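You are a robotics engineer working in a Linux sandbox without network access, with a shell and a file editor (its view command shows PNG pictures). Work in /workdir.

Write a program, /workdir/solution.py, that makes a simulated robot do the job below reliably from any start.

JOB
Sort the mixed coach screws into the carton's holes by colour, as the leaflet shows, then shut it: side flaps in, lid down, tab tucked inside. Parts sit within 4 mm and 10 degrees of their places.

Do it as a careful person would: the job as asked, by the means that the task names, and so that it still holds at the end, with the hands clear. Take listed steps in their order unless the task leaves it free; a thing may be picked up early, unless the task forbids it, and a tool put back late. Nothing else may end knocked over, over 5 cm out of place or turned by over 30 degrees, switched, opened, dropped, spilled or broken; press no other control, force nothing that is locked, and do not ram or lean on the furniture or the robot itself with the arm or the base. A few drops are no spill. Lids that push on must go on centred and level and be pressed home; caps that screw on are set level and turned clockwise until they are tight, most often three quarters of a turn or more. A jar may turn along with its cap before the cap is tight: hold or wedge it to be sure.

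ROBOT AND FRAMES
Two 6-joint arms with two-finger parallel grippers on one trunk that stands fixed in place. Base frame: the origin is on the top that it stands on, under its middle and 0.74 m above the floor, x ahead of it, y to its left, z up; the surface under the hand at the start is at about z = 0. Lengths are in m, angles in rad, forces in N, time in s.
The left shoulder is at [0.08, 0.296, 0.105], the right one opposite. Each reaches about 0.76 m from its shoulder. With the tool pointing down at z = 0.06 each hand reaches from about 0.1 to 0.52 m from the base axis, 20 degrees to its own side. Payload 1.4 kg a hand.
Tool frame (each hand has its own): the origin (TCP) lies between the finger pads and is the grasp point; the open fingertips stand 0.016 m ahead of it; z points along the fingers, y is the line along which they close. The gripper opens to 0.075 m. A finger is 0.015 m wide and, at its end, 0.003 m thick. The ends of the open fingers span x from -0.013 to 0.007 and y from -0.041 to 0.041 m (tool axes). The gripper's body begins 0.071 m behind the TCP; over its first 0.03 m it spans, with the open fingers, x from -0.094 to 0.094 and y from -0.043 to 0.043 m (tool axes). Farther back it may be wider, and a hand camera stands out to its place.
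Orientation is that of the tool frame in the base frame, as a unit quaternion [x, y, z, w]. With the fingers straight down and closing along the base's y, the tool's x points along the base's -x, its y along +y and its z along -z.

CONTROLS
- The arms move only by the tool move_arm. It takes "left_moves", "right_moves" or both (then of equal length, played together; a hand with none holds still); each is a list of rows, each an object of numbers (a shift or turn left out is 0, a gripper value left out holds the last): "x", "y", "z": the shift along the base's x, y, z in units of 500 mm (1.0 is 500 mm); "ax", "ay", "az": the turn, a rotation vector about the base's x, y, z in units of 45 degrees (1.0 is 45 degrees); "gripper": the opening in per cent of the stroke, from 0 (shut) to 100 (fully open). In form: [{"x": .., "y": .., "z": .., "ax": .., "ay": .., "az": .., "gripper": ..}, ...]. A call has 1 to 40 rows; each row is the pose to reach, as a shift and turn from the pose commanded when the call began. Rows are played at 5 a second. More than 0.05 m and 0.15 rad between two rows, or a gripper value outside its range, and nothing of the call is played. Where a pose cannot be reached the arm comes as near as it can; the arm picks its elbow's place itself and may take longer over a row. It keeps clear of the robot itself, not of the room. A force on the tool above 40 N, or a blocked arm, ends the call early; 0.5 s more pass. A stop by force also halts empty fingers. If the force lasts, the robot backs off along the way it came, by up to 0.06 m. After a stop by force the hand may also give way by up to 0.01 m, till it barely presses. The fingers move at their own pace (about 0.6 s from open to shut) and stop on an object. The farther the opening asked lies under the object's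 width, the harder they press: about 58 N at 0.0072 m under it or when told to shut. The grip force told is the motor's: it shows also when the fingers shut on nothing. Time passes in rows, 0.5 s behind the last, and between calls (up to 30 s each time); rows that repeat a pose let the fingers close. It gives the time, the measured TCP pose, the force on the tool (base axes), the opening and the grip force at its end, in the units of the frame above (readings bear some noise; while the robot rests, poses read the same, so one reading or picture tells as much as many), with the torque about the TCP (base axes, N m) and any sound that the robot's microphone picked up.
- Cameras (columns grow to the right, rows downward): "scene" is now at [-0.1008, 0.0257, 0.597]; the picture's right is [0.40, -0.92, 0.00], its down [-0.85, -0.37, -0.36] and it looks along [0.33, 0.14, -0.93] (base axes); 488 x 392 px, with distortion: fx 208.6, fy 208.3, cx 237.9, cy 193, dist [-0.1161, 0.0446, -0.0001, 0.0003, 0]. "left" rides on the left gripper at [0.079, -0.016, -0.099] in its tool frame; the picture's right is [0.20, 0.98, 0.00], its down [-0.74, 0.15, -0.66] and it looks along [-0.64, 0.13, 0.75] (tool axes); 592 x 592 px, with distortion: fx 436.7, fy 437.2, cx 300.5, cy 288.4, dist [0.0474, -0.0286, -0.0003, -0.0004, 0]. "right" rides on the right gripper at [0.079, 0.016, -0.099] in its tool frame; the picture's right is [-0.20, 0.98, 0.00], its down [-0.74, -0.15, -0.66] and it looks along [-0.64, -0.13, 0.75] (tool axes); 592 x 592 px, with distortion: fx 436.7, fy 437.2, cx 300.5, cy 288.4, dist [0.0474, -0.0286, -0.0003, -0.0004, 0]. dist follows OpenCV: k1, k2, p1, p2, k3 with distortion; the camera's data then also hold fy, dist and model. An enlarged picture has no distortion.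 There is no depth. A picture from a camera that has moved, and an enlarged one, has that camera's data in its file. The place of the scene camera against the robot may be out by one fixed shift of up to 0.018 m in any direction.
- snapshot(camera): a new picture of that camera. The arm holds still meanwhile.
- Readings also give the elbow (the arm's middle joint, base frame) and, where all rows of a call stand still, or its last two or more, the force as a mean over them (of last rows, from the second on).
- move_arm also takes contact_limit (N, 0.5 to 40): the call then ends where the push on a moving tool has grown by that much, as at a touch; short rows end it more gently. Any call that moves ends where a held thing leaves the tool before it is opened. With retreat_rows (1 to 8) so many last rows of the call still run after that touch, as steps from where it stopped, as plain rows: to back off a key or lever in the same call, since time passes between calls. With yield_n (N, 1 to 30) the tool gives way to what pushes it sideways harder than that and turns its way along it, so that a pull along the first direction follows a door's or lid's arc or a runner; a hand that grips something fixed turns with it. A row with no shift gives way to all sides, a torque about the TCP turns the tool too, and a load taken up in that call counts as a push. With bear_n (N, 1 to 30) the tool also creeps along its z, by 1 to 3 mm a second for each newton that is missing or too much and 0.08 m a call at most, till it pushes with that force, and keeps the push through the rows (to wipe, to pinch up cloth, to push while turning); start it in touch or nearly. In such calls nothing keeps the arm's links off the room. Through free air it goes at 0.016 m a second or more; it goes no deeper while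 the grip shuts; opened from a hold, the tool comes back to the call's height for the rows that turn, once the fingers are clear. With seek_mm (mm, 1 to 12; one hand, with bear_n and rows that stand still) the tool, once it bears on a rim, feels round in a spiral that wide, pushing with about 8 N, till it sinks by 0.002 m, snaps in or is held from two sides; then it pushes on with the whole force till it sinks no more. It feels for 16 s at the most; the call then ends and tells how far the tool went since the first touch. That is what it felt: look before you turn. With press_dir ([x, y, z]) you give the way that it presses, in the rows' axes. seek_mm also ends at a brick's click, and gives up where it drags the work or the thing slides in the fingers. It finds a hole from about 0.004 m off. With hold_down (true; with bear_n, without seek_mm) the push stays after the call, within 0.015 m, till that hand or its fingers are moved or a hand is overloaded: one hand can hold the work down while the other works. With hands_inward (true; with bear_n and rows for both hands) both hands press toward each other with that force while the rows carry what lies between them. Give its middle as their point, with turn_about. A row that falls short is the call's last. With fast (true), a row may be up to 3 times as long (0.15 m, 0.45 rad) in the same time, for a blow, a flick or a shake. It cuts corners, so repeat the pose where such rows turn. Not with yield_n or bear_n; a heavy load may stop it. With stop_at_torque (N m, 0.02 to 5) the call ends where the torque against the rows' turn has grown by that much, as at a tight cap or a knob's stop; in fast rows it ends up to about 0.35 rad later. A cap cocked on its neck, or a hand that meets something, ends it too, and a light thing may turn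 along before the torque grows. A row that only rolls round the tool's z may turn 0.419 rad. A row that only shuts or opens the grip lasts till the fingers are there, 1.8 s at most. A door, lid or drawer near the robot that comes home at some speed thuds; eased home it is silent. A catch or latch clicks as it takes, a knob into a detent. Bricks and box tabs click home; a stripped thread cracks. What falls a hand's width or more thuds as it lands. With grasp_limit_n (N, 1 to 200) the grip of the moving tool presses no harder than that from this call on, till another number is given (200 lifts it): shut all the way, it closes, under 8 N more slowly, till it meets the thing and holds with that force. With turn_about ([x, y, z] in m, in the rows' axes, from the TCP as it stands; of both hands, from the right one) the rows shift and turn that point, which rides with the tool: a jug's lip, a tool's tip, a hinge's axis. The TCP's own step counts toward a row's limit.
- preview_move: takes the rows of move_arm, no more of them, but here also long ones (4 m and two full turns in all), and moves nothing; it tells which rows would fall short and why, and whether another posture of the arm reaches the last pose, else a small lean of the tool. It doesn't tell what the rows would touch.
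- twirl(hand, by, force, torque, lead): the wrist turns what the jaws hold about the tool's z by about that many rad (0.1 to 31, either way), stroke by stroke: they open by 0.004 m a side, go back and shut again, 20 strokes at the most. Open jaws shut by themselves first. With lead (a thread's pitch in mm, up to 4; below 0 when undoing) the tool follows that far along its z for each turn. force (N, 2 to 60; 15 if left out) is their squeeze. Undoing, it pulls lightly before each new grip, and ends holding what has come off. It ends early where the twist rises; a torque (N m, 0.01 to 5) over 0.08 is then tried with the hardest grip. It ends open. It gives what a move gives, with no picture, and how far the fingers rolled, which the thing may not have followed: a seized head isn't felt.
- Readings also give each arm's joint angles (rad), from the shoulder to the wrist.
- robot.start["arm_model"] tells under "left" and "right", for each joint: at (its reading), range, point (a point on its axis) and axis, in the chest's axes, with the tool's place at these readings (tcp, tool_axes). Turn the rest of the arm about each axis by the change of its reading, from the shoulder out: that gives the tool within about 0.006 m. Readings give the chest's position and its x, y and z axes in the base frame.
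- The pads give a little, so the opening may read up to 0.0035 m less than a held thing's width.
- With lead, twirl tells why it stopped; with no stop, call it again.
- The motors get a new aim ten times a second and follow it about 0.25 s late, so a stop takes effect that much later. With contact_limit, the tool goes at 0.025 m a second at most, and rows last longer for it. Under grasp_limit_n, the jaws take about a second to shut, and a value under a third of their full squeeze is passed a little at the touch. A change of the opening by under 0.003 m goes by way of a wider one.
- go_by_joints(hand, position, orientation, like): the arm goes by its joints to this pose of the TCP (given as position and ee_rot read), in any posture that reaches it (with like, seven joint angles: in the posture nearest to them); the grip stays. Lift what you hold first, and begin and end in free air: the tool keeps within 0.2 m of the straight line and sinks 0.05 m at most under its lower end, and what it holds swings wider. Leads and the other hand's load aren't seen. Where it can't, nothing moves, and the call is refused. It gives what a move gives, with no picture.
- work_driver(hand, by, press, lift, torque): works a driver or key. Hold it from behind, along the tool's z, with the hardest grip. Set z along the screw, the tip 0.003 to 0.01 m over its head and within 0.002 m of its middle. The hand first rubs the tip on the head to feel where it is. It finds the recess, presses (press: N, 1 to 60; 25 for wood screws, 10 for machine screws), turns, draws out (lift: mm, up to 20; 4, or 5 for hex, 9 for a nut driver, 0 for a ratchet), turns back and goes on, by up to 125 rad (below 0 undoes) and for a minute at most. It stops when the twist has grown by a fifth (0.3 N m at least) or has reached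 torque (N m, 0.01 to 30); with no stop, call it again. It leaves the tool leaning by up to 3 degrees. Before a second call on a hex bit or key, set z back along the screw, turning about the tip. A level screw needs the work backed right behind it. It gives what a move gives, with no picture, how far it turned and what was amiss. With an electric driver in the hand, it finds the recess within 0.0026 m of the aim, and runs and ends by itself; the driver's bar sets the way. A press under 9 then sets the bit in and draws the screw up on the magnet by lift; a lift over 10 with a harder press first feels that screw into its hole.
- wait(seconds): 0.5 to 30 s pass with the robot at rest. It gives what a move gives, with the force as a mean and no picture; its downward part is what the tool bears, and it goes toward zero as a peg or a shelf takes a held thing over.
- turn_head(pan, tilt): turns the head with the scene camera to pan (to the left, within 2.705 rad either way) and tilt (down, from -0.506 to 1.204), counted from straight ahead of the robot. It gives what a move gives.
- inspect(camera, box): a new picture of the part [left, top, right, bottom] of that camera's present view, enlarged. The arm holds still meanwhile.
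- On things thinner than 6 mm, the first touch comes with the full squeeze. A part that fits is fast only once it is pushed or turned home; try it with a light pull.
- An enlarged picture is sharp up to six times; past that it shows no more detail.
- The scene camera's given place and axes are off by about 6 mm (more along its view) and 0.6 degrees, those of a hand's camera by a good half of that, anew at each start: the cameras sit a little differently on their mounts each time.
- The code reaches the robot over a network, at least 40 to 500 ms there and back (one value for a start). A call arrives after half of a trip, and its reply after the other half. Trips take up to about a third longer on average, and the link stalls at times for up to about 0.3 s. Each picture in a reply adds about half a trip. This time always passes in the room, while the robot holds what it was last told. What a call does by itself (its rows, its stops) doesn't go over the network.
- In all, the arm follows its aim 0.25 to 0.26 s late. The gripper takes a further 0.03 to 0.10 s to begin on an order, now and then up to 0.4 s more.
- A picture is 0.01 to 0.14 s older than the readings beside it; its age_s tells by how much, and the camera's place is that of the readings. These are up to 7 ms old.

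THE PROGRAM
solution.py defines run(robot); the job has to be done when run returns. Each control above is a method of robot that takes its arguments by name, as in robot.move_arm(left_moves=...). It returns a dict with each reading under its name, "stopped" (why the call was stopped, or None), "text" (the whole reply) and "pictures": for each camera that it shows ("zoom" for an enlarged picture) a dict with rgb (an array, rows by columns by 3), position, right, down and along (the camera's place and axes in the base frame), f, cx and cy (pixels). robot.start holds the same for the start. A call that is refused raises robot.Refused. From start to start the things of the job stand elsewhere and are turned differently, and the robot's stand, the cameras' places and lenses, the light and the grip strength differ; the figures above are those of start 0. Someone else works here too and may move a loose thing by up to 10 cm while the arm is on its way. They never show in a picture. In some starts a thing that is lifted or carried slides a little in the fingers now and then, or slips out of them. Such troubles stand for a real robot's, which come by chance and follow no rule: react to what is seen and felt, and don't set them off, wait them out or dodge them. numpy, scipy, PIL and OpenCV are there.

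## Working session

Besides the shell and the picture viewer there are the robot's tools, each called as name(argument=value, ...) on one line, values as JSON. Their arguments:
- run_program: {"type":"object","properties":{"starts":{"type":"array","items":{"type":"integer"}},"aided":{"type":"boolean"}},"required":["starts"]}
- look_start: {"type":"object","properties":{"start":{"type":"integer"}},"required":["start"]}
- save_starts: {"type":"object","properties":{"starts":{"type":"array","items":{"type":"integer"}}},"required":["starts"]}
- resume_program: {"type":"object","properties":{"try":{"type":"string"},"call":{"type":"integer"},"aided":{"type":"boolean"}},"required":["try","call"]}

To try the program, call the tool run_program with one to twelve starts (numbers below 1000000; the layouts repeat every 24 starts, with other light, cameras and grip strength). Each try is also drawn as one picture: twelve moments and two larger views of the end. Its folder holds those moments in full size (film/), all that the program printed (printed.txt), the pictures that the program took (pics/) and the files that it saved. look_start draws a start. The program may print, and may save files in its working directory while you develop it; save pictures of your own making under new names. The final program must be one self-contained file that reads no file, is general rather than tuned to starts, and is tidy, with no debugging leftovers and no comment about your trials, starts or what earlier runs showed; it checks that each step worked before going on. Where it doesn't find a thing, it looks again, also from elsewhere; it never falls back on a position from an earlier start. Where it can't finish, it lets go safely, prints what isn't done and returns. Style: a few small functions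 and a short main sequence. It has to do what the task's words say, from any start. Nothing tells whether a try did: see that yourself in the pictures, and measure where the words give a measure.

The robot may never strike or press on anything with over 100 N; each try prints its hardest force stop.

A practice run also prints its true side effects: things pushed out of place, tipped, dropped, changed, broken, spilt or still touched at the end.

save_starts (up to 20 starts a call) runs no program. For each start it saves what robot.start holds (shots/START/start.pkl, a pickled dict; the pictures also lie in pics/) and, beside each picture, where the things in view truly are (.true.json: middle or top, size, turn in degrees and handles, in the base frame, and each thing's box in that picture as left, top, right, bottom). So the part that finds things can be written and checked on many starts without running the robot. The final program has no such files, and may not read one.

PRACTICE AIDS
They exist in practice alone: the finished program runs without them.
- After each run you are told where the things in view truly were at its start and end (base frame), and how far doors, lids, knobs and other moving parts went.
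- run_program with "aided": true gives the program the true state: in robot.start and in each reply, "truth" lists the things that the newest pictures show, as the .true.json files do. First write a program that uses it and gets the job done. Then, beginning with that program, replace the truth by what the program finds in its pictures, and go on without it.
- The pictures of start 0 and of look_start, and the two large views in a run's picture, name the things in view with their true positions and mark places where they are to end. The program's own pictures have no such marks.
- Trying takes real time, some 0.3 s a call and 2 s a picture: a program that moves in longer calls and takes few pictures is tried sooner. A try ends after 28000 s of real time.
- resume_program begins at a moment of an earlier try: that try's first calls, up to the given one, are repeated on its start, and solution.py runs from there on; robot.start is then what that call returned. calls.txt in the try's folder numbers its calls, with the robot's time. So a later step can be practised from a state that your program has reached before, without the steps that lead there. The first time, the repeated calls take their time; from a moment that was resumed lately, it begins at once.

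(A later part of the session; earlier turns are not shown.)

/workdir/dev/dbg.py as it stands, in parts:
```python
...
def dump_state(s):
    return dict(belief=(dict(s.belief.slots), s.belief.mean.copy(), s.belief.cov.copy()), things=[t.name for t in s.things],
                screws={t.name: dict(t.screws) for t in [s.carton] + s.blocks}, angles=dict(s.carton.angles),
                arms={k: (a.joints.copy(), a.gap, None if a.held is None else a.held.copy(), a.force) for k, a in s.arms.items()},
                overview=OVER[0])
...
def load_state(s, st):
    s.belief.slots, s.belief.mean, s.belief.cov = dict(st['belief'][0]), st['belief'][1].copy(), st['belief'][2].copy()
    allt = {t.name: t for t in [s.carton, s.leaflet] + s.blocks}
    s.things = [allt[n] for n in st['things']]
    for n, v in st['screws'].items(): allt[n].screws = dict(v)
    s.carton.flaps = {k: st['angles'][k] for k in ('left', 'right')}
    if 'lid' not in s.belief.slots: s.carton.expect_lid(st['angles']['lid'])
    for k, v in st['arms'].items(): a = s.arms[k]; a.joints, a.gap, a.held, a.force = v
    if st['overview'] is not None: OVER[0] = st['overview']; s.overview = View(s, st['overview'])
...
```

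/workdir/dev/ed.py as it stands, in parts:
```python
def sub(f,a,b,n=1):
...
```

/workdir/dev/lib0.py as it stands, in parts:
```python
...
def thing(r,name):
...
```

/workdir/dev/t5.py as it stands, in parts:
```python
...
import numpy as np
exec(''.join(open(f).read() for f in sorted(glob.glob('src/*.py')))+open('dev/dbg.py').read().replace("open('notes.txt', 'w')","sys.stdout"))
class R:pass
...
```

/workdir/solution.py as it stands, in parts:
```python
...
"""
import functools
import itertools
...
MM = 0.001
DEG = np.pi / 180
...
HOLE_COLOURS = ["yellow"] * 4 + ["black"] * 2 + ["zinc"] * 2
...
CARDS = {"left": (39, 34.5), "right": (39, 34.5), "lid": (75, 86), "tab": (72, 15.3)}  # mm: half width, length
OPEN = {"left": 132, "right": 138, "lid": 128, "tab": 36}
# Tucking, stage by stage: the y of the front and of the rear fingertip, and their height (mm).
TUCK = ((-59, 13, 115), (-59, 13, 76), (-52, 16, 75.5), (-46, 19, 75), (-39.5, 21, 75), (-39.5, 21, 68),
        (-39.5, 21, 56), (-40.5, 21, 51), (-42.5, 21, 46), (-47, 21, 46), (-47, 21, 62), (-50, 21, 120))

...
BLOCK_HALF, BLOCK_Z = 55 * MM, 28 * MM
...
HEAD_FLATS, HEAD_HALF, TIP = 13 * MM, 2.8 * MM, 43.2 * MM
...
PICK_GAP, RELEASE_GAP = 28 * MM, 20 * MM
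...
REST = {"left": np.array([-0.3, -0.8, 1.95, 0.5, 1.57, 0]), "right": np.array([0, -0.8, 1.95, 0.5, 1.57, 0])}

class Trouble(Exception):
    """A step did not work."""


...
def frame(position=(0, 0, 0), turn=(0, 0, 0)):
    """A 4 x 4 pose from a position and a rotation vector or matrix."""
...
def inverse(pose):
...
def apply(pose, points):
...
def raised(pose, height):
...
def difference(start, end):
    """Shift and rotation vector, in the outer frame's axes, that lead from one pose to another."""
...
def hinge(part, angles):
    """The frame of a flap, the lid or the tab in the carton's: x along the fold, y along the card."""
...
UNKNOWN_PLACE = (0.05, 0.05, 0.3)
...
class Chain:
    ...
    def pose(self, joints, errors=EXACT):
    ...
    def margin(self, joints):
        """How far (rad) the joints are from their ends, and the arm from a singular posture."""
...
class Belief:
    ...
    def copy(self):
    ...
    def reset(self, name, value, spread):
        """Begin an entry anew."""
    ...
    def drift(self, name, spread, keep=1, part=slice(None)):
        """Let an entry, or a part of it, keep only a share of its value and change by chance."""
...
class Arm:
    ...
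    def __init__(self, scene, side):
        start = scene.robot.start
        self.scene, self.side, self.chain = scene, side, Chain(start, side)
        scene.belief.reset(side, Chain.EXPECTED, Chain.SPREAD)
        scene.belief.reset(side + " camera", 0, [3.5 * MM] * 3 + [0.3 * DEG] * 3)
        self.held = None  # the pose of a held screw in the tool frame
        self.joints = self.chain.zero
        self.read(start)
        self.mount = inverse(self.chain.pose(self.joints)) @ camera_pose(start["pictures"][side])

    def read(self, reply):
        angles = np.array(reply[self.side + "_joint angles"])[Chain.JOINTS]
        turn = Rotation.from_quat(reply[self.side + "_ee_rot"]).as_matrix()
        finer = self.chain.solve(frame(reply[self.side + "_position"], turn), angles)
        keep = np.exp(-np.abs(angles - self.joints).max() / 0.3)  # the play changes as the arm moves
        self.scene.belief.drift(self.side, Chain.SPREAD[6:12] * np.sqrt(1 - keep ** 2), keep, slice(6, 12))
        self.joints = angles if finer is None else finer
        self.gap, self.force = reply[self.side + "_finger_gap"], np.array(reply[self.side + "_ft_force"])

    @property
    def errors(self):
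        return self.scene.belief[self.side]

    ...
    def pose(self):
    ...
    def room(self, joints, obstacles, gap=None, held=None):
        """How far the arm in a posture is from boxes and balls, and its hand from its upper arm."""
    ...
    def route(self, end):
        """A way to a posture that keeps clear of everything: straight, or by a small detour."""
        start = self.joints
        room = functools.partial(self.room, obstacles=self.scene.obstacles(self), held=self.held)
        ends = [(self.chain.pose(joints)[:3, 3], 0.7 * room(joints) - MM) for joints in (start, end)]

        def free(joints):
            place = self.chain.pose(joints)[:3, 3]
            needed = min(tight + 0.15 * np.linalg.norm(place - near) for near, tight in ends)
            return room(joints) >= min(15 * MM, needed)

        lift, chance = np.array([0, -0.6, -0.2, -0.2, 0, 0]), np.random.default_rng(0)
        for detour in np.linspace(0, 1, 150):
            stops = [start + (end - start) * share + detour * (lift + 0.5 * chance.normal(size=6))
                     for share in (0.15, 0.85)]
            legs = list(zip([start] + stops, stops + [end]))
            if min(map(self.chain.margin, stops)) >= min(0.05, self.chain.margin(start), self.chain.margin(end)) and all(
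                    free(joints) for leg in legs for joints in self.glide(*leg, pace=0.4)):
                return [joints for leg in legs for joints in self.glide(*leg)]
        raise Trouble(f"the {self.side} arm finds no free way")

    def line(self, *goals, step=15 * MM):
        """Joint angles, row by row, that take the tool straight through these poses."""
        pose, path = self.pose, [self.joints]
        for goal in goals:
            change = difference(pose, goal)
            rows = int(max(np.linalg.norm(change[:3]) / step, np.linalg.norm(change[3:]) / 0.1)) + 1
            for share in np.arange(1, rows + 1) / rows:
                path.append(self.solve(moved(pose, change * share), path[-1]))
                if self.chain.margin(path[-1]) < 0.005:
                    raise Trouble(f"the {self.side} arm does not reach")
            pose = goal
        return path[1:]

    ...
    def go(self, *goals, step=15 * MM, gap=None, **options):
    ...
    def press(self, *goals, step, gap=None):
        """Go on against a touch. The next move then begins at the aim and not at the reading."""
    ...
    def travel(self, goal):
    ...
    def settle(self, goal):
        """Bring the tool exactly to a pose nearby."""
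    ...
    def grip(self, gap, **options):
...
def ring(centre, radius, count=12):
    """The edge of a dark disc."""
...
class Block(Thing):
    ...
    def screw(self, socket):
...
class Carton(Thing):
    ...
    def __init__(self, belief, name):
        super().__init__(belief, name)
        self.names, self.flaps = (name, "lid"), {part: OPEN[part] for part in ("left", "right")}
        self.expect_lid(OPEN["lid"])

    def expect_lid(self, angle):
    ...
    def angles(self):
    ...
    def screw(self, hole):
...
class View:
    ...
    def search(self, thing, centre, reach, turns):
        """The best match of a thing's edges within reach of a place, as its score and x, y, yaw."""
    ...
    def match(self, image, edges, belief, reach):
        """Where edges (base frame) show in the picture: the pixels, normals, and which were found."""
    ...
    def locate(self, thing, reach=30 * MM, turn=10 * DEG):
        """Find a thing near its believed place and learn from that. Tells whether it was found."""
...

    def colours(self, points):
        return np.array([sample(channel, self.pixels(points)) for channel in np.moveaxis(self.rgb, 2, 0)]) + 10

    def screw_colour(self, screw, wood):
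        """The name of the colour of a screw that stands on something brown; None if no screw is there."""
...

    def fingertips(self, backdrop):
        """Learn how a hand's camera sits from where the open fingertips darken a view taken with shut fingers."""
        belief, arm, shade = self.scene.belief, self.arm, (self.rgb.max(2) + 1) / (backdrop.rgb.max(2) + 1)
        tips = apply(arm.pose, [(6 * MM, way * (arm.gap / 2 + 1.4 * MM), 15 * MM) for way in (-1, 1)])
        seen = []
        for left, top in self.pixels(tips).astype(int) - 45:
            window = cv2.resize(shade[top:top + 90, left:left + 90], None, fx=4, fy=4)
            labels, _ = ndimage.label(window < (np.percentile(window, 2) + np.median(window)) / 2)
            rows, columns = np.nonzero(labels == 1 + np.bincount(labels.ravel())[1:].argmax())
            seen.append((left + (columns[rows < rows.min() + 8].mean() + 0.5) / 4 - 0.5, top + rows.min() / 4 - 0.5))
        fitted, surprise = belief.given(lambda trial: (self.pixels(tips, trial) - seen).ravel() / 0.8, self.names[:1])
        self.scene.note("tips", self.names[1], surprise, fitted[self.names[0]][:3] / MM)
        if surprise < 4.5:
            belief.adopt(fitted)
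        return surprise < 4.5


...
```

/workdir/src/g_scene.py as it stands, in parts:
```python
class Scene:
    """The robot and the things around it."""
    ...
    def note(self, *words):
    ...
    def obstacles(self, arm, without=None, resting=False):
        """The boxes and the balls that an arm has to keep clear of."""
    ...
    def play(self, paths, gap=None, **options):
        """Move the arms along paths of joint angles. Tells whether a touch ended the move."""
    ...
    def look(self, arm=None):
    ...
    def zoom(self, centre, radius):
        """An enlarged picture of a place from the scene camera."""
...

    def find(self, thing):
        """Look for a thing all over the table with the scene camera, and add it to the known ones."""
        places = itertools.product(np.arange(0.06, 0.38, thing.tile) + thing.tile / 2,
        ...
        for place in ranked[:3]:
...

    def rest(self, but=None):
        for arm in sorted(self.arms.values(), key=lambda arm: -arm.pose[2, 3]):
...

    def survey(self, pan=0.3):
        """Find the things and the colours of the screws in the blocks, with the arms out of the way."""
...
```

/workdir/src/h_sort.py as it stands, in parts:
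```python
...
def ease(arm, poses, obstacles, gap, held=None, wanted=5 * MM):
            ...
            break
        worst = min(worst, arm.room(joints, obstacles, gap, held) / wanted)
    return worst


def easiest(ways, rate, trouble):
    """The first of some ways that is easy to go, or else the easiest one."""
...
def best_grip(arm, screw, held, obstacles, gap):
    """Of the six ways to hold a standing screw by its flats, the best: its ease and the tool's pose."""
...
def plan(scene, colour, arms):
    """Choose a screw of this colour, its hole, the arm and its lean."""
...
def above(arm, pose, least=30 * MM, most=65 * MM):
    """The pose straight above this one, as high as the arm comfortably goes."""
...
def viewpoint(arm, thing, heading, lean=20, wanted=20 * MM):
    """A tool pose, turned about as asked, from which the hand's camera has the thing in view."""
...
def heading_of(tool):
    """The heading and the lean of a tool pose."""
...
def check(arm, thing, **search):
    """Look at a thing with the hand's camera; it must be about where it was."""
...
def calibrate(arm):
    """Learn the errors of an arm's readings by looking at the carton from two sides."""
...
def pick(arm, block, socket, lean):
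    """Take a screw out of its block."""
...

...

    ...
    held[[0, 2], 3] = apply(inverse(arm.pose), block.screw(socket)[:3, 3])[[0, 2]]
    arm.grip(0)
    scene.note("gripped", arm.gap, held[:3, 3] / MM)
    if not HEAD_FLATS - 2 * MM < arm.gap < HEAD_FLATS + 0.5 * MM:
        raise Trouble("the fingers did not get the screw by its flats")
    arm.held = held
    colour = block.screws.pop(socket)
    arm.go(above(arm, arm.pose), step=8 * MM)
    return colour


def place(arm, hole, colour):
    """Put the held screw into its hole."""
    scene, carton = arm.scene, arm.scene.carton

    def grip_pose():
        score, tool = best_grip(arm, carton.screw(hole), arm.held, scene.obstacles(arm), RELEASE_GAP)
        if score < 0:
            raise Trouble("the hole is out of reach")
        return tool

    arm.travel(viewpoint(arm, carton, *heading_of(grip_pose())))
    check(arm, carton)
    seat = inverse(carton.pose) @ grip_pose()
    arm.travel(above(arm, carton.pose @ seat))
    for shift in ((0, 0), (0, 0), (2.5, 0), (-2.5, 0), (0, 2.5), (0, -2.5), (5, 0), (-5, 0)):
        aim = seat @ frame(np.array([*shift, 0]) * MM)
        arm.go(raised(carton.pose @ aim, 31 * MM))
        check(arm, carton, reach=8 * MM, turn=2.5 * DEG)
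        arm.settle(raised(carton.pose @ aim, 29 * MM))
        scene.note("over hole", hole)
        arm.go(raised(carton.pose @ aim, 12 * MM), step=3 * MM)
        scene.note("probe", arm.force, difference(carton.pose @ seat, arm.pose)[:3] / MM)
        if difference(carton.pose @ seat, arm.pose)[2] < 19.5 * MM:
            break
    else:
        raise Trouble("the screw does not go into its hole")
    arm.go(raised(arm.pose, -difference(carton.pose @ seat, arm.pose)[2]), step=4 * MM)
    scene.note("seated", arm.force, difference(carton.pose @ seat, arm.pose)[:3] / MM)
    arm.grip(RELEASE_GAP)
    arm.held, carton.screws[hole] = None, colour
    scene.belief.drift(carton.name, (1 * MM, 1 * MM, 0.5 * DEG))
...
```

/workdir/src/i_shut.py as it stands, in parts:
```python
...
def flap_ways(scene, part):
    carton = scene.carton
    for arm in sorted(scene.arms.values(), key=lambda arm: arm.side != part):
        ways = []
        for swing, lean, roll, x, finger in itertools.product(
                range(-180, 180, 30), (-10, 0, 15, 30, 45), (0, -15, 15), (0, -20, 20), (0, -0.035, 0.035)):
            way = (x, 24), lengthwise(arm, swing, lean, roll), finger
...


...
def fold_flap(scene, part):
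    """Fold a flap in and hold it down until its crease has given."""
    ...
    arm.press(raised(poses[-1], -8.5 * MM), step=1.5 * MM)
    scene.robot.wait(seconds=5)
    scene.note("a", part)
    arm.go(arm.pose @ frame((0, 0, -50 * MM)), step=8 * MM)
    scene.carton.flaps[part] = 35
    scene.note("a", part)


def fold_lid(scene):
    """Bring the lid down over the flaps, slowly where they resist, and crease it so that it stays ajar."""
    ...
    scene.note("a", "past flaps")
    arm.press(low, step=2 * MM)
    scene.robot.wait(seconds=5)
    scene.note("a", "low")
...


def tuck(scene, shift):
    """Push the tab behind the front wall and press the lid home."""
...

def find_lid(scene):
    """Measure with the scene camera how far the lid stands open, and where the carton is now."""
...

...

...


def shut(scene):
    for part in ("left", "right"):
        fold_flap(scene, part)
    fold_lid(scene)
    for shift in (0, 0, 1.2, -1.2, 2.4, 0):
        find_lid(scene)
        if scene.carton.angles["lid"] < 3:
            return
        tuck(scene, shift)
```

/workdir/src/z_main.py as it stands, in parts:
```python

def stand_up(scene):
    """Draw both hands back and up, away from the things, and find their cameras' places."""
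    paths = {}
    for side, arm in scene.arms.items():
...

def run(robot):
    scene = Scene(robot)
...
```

View /workdir/dev/v.png

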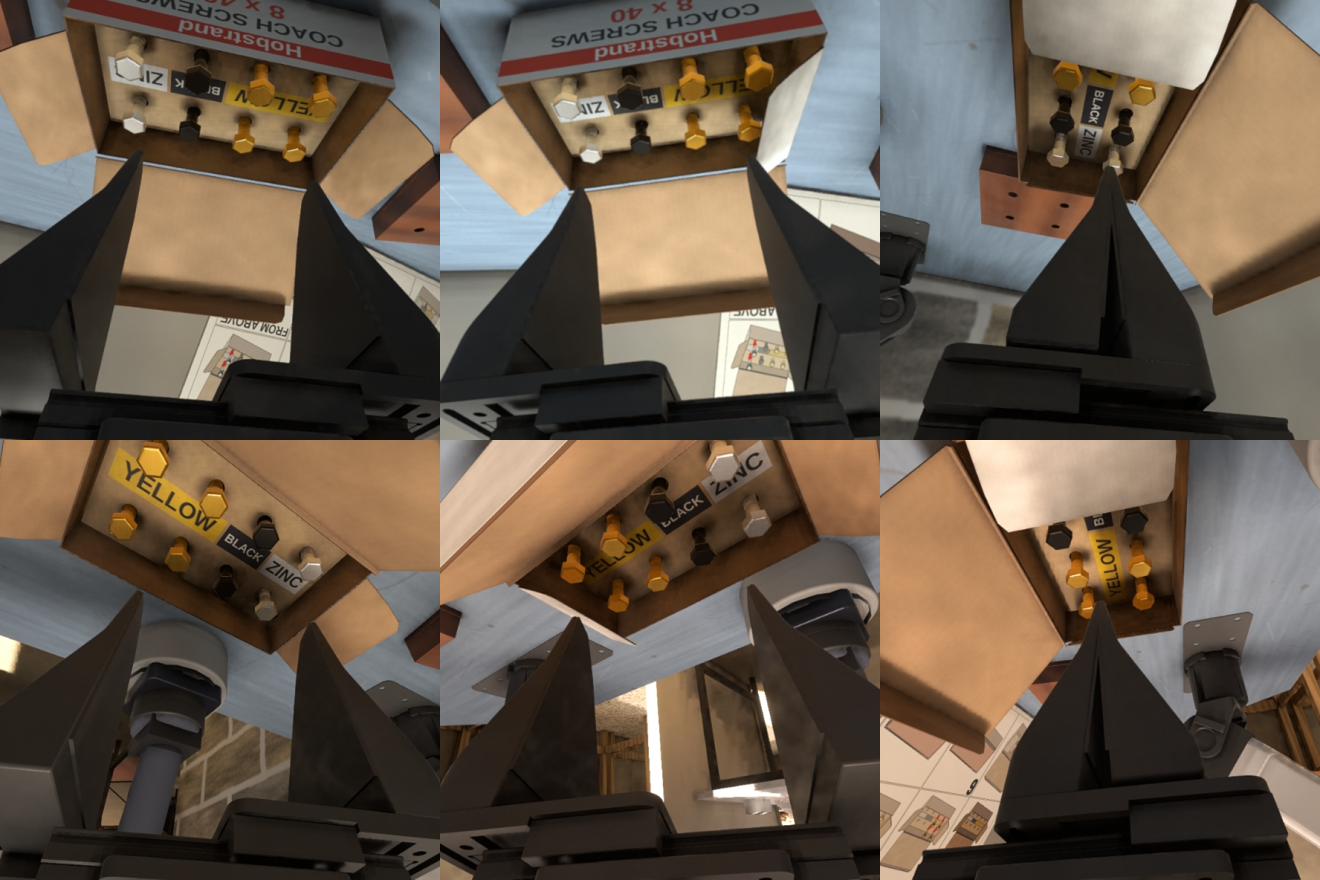

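```bash
cd /workdir && cp -r src /tmp/src_ctx5 && python3 - <<'E'
exec(open('/workdir/dev/ed.py').read())
sub('a','''(-39.5, 21, 75), (-39.5, 21, 68),
        (-39.5, 21, 56), (-40.5, 21, 51), (-42.5, 21, 46), (-47, 21, 46), (-47, 21, 62), (-50, 21, 120))''','''(-37.5, 21, 75), (-37.5, 21, 68),
        (-37.5, 21, 56), (-39.5, 21, 51), (-42.5, 21, 46), (-47, 21, 46), (-47, 21, 62), (-50, 21, 120))
TUCK_SHIFTS = (0, 1.5, -1.5, 3)  # mm along y, from one try to the next''')
sub('a','''"tab": 36}''','''"tab": 36}
AJAR = 35  # where a creased flap or lid comes to rest''')
sub('a','''

class Trouble(''','''
ATTEMPTS = 12
LOOKOUTS = ((0.3, 0), (0.3, 0), (0.05, 0.5), (0.55, -0.25))  # by attempt: the head's pan, the left arm's swing


class Trouble(''')
sub('d','''        self.held = None  # the pose of a held screw in the tool frame
''','''        self.held, self.colour = None, None  # a held screw's pose in the tool frame, and its colour
        self.shunned = []  # postures in which something went wrong
''')
sub('d','''np.array(reply[self.side + "_ft_force"])
''','''np.array(reply[self.side + "_ft_force"])
        if self.held is not None and self.gap < HEAD_FLATS / 2:
            self.held = None
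            raise Trouble("the screw slipped out of the fingers")
''')
sub('d','''        ends = [(self.chain.pose(joints)[:3, 3], 0.7 * room(joints) - MM) for joints in (start, end)]''',
'''        ends = [(self.chain.pose(joints)[:3, 3], room(joints) - 0.3 * abs(room(joints)) - MM) for joints in (start, end)]''')
sub('d','''self.chain.margin(path[-1]) < 0.005:''','''self.chain.margin(path[-1]) < min(0.005, self.chain.margin(self.joints) - 0.005):''')
sub('h','''arm.room(joints, obstacles, gap, held) / wanted)
''','''arm.room(joints, obstacles, gap, held) / wanted,
                    *(0.1 + np.abs(joints - shunned).max() / 0.3 for shunned in arm.shunned))
''')
sub('e','''        self.expect_lid(OPEN["lid"])
''','''        self.shifts = itertools.cycle(TUCK_SHIFTS)
        self.expect_lid(OPEN["lid"])
''')
# view: lid angle, flap check
sub('f','''    def colours(self, points):''','''    def gauge_lid(self, carton):
        """Get a first idea of how far the lid of a covered carton stands open."""
        x, y, yaw = self.scene.belief[carton.name]

        def score(angle):
            carton.expect_lid(angle)
            return self.search(carton, (x, y), 30 * MM, yaw + np.arange(-10, 11, 2.5) * DEG)[0]

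        carton.expect_lid(max(range(0, 56, 4), key=score))

    def colours(self, points):''')
sub('f','''    def fingertips(''','''    def flap_is_folded(self, carton, part):
        """Whether a flap shows its white outside over the carton, in contrast to the lid's brown inside."""
        shades = []
        for card, angle in ((part, AJAR), ("lid", carton.angles["lid"])):
            points = [(x * MM, y * MM, 0) for x in range(-30, 31, 10) for y in (14, 20, 26)]
            red, _, blue = self.colours(apply(carton.pose @ hinge(card, {card: angle}), points))
            shades.append(np.median(blue / red))
        self.scene.note("flap", part, shades[0] / shades[1])
        return shades[0] > 1.2 * shades[1]

    def fingertips(''')
s=open('src/g_scene.py').read()
i=s.index('    def find(self, thing):');j=s.index('    def rest(self, but')
s=s[:i]+'''    def sight(self, thing):
        """Look closely at a thing with the scene camera. Gives the view, or None if the thing is not there."""
        view = self.zoom(apply(thing.pose, (0, 0, thing.level)), thing.radius + 20 * MM)
        if thing is self.carton and thing.covered:
            view.gauge_lid(thing)
        return view if view.locate(thing) else None

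    def find(self, thing):
        """Look for a thing all over the table with the scene camera, and add it to the known ones."""
        places = itertools.product(np.arange(0.06, 0.38, thing.tile) + thing.tile / 2,
                                   np.arange(-0.38, 0.58, thing.tile) + thing.tile / 2)
        matches = [self.overview.search(thing, place, 0.55 * thing.tile, thing.turns) for place in places]
        ranked = [place for _, place in sorted(matches, key=lambda match: -match[0])
                  if all(np.linalg.norm(place[:2] - other.pose[:2, 3]) > 0.09 for other in self.things)]
        last_seen = [self.belief[thing.name]] if thing is self.carton and thing.covered else []
        for place in last_seen + ranked[:3]:
            self.belief.reset(thing.name, place, UNKNOWN_PLACE)
            if view := self.sight(thing):
                self.things.append(thing)
                return view
        raise Trouble(f"the {thing.name} is not to be seen")

'''+s[j:s.index('    def survey(')]+'''    def survey(self, pan, swing):
        """Find the things and the colours of the screws in the blocks, with the arms out of the way."""
        left = self.arms["left"]
        left.play(left.route(REST["left"] + (swing, 0, 0, 0, 0, 0)))
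        self.robot.turn_head(pan=pan, tilt=1.05)
        self.belief.drift("scene camera", [3 * MM] * 3 + [0.2 * DEG] * 3)
        self.overview, self.things = self.look(), []
        self.find(self.carton)
        for block in self.blocks:
            self.find(block)
            view = self.zoom(apply(block.pose, (0, 0, BLOCK_Z)), 75 * MM)
            wood = np.median(view.colours(apply(block.pose, ring((0, 0, BLOCK_Z), 45 * MM, 24)[:, 0])), axis=1)
            block.screws = {socket: name for socket in range(4) if (name := view.screw_colour(block.screw(socket), wood))}
            self.note("colours", block.screws)
        self.find(self.leaflet)
        colours = [colour for thing in self.things for colour in thing.screws.values()]
        if sorted(colours + [arm.colour for arm in self.arms.values() if arm.held is not None]) != sorted(HOLE_COLOURS):
            raise Trouble("not every screw is to be seen")

    def review(self):
        """A view of the carton from the scene camera, with the arms out of the way."""
        self.rest()
        self.belief.drift(self.carton.name, (4 * MM, 4 * MM, 2 * DEG))
        if view := self.sight(self.carton):
            return view
        raise Trouble("the carton is not where it was")
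'''
open('src/g_scene.py','w').write(s)

s=open('src/h_sort.py').read()
i=s.index('    arm.grip(0)\n')
s=s[:i]+'''    arm.grip(0)
    scene.note("gripped", arm.gap, held[:3, 3] / MM)
    if abs(arm.gap - HEAD_FLATS) > 2.5 * MM:
        arm.grip(PICK_GAP)
        raise Trouble("the fingers did not get the screw by its head")
    arm.held, arm.colour = held, block.screws.pop(socket)
    arm.go(above(arm, arm.pose), step=8 * MM)


def place(arm, thing, hole):
    """Put the held screw into a hole of the carton or a block."""
    scene = arm.scene

    def grip_pose():
        score, tool = best_grip(arm, thing.screw(hole), arm.held, scene.obstacles(arm), RELEASE_GAP)
        if score < 0:
            raise Trouble("the hole is out of reach")
        return tool

    def height():
        return arm.pose[2, 3] - seat[2, 3]

    arm.travel(viewpoint(arm, thing, *heading_of(grip_pose())))
    check(arm, thing)
    seat = inverse(thing.pose) @ grip_pose()
    arm.travel(above(arm, thing.pose @ seat))
    for shift in ((0, 0), (0, 0), (2.5, 0), (-2.5, 0), (0, 2.5), (0, -2.5), (5, 0), (-5, 0)):
        aim = seat @ frame(np.array([*shift, 0]) * MM)
        arm.go(raised(thing.pose @ aim, 31 * MM))
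        check(arm, thing, reach=8 * MM, turn=2.5 * DEG)
        arm.settle(raised(thing.pose @ aim, 29 * MM))
        scene.note("over hole", hole)
        arm.go(raised(thing.pose @ aim, 12 * MM), step=3 * MM)
        scene.note("probe", arm.force, difference(thing.pose @ seat, arm.pose)[:3] / MM)
        if height() < 19.5 * MM:
            break
    else:
        raise Trouble("the screw does not go into its hole")
    arm.go(raised(arm.pose, -height()), step=4 * MM)
    scene.note("seated", arm.force, difference(thing.pose @ seat, arm.pose)[:3] / MM)
    arm.held, thing.screws[hole] = None, arm.colour
    arm.grip(RELEASE_GAP)
    scene.belief.drift(thing.name, (1 * MM, 1 * MM, 0.5 * DEG))
    arm.go(above(arm, arm.pose))


def put_back(scene):
    """Return a screw that a hand still holds to a free socket."""
    for arm in scene.arms.values():
        if arm.held is not None:
            scene.rest(but=arm)
            spots = [(block, socket) for block in scene.blocks for socket in range(4) if socket not in block.screws]
            place(arm, *easiest(spots, lambda spot: best_grip(
                arm, spot[0].screw(spot[1]), arm.held, scene.obstacles(arm), RELEASE_GAP)[0], "no socket is in reach"))


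def sort(scene):
    """Bring the screws from the blocks to the carton, in the leaflet's order."""
    carton = scene.carton
    put_back(scene)
    missing = [colour for hole, colour in enumerate(HOLE_COLOURS) if hole not in carton.screws]
    for arm in reversed(scene.arms.values()) if missing else ():
        scene.rest(but=arm)
        calibrate(arm)
    for colour in missing:
        choice = plan(scene, colour, [arm])
        if not choice[0]:
            choice = plan(scene, colour, scene.arms.values())
        if not choice[0]:
            raise Trouble(f"no {colour} screw can be brought to its hole")
        _, score, arm, lean, block, socket, hole = choice
        scene.note("plan", colour, arm.side, lean, block.name, socket, hole, score)
        scene.rest(but=arm)
        pick(arm, block, socket, lean)
        place(arm, carton, hole)
    view = scene.review()
    scene.note("a", "filled")
'''
open('src/h_sort.py','w').write(s)

sub('i','scene.carton.flaps[part] = 35','scene.carton.flaps[part] = AJAR')
sub('i','''    scene.robot.wait(seconds=5)
    scene.note("a", "low")
    arm.go(raised(low, 60 * MM), step=6 * MM)
    scene.carton.expect_lid(40)
    scene.carton.flaps.update(left=0, right=0)
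''','''    scene.robot.wait(seconds=5)
    scene.note("a", "low")
    arm.go(raised(low, 60 * MM), step=6 * MM)
''')
sub('i','''    arm.press(low, step=2 * MM)
''','''    scene.carton.expect_lid(AJAR)
    scene.carton.flaps.update(left=0, right=0)
    arm.press(low, step=2 * MM)
''')
s=open('src/i_shut.py').read()
s=s[:s.index('def find_lid(')]+'''def shut(scene):
    """Fold in the flaps, bring the lid down and tuck its tab in, as far as that is still to do."""
    carton = scene.carton
    if not carton.covered:
        for part in carton.flaps:
            if carton.flaps[part] > AJAR:
                fold_flap(scene, part)
        view = scene.review()
        carton.flaps = {part: AJAR if view.flap_is_folded(carton, part) else OPEN[part] for part in carton.flaps}
        if max(carton.flaps.values()) > AJAR:
            raise Trouble("a flap did not stay folded")
        fold_lid(scene)
        scene.review()
    scene.note("a", "lid seen", carton.angles["lid"])
    if carton.angles["lid"] > 3:
        tuck(scene, next(carton.shifts))
        scene.review()
        scene.note("a", "lid seen", carton.angles["lid"])
    if carton.angles["lid"] > 3:
        raise Trouble("the lid is not home")
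'''
open('src/i_shut.py','w').write(s)

s=open('src/z_main.py').read()
s=s[:s.index('def run(')].replace('\n\ndef stand_up','\n\n# ---------------------------------------------------------------- the job\n\ndef stand_up',1)+'''def withdraw(scene):
    """Lift the hands off whatever they were at, and stand the arms up."""
    for arm in scene.arms.values():
        arm.shunned.append(arm.joints)
        if arm.pose[2, 3] < 0.1:
            arm.go(above(arm, arm.pose, least=0))
    scene.rest()


def give_up(scene):
    """Let go safely and tell what is not done."""
    for step in (withdraw, put_back, withdraw):
        with contextlib.suppress(Trouble, scene.robot.Refused):
            step(scene)
    missing = [colour for hole, colour in enumerate(HOLE_COLOURS) if hole not in scene.carton.screws]
    print(f"Not done: the carton is not shut. Screws still to sort: {', '.join(missing) or 'none'}.")


def run(robot):
    scene = Scene(robot)
    for attempt in range(ATTEMPTS):
        try:
            if attempt:
                withdraw(scene)
            else:
                stand_up(scene)
            scene.survey(*LOOKOUTS[attempt % len(LOOKOUTS)])
            sort(scene)
            shut(scene)
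            print("The screws are sorted and the carton is shut.")
            return
        except (Trouble, robot.Refused) as trouble:
            print(f"Looking things over again: {trouble}.")
            scene.note("TROUBLE", trouble)
    give_up(scene)
'''
open('src/z_main.py','w').write(s)
sub('a','import functools','import contextlib\nimport functools')
sub('h','''    carton = scene.carton
    put_back(scene)
''','''    carton = scene.carton
    if carton.covered:
        return
    put_back(scene)
''')
sub('dev/dbg.py',"a.joints, a.gap, a.held, a.force = v","a.joints, a.gap, a.held, a.force = v[:4]; a.colour = (v[4:] or [None])[0]")
sub('dev/dbg.py',"a.held.copy(), a.force)","a.held.copy(), a.force, a.colour)")
E
dev/build.sh dev/dbg.py && sed -n '/^def stand_up/,/^def withdraw/p' solution.py
```

```text
def stand_up(scene):
    """Draw both hands back and up, away from the things, and find their cameras' places."""
    paths = {}
    for side, arm in scene.arms.items():
        drawn_back = np.r_[arm.joints[0], -0.5, arm.joints[2:]]
        paths[arm] = arm.glide(arm.joints, drawn_back) + arm.glide(drawn_back, REST[side])
    scene.play(paths, 0)
    for arm in scene.arms.values():
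        backdrop = scene.look(arm)
        arm.grip(STROKE)
        scene.look(arm).fingertips(backdrop)


def withdraw(scene):
```

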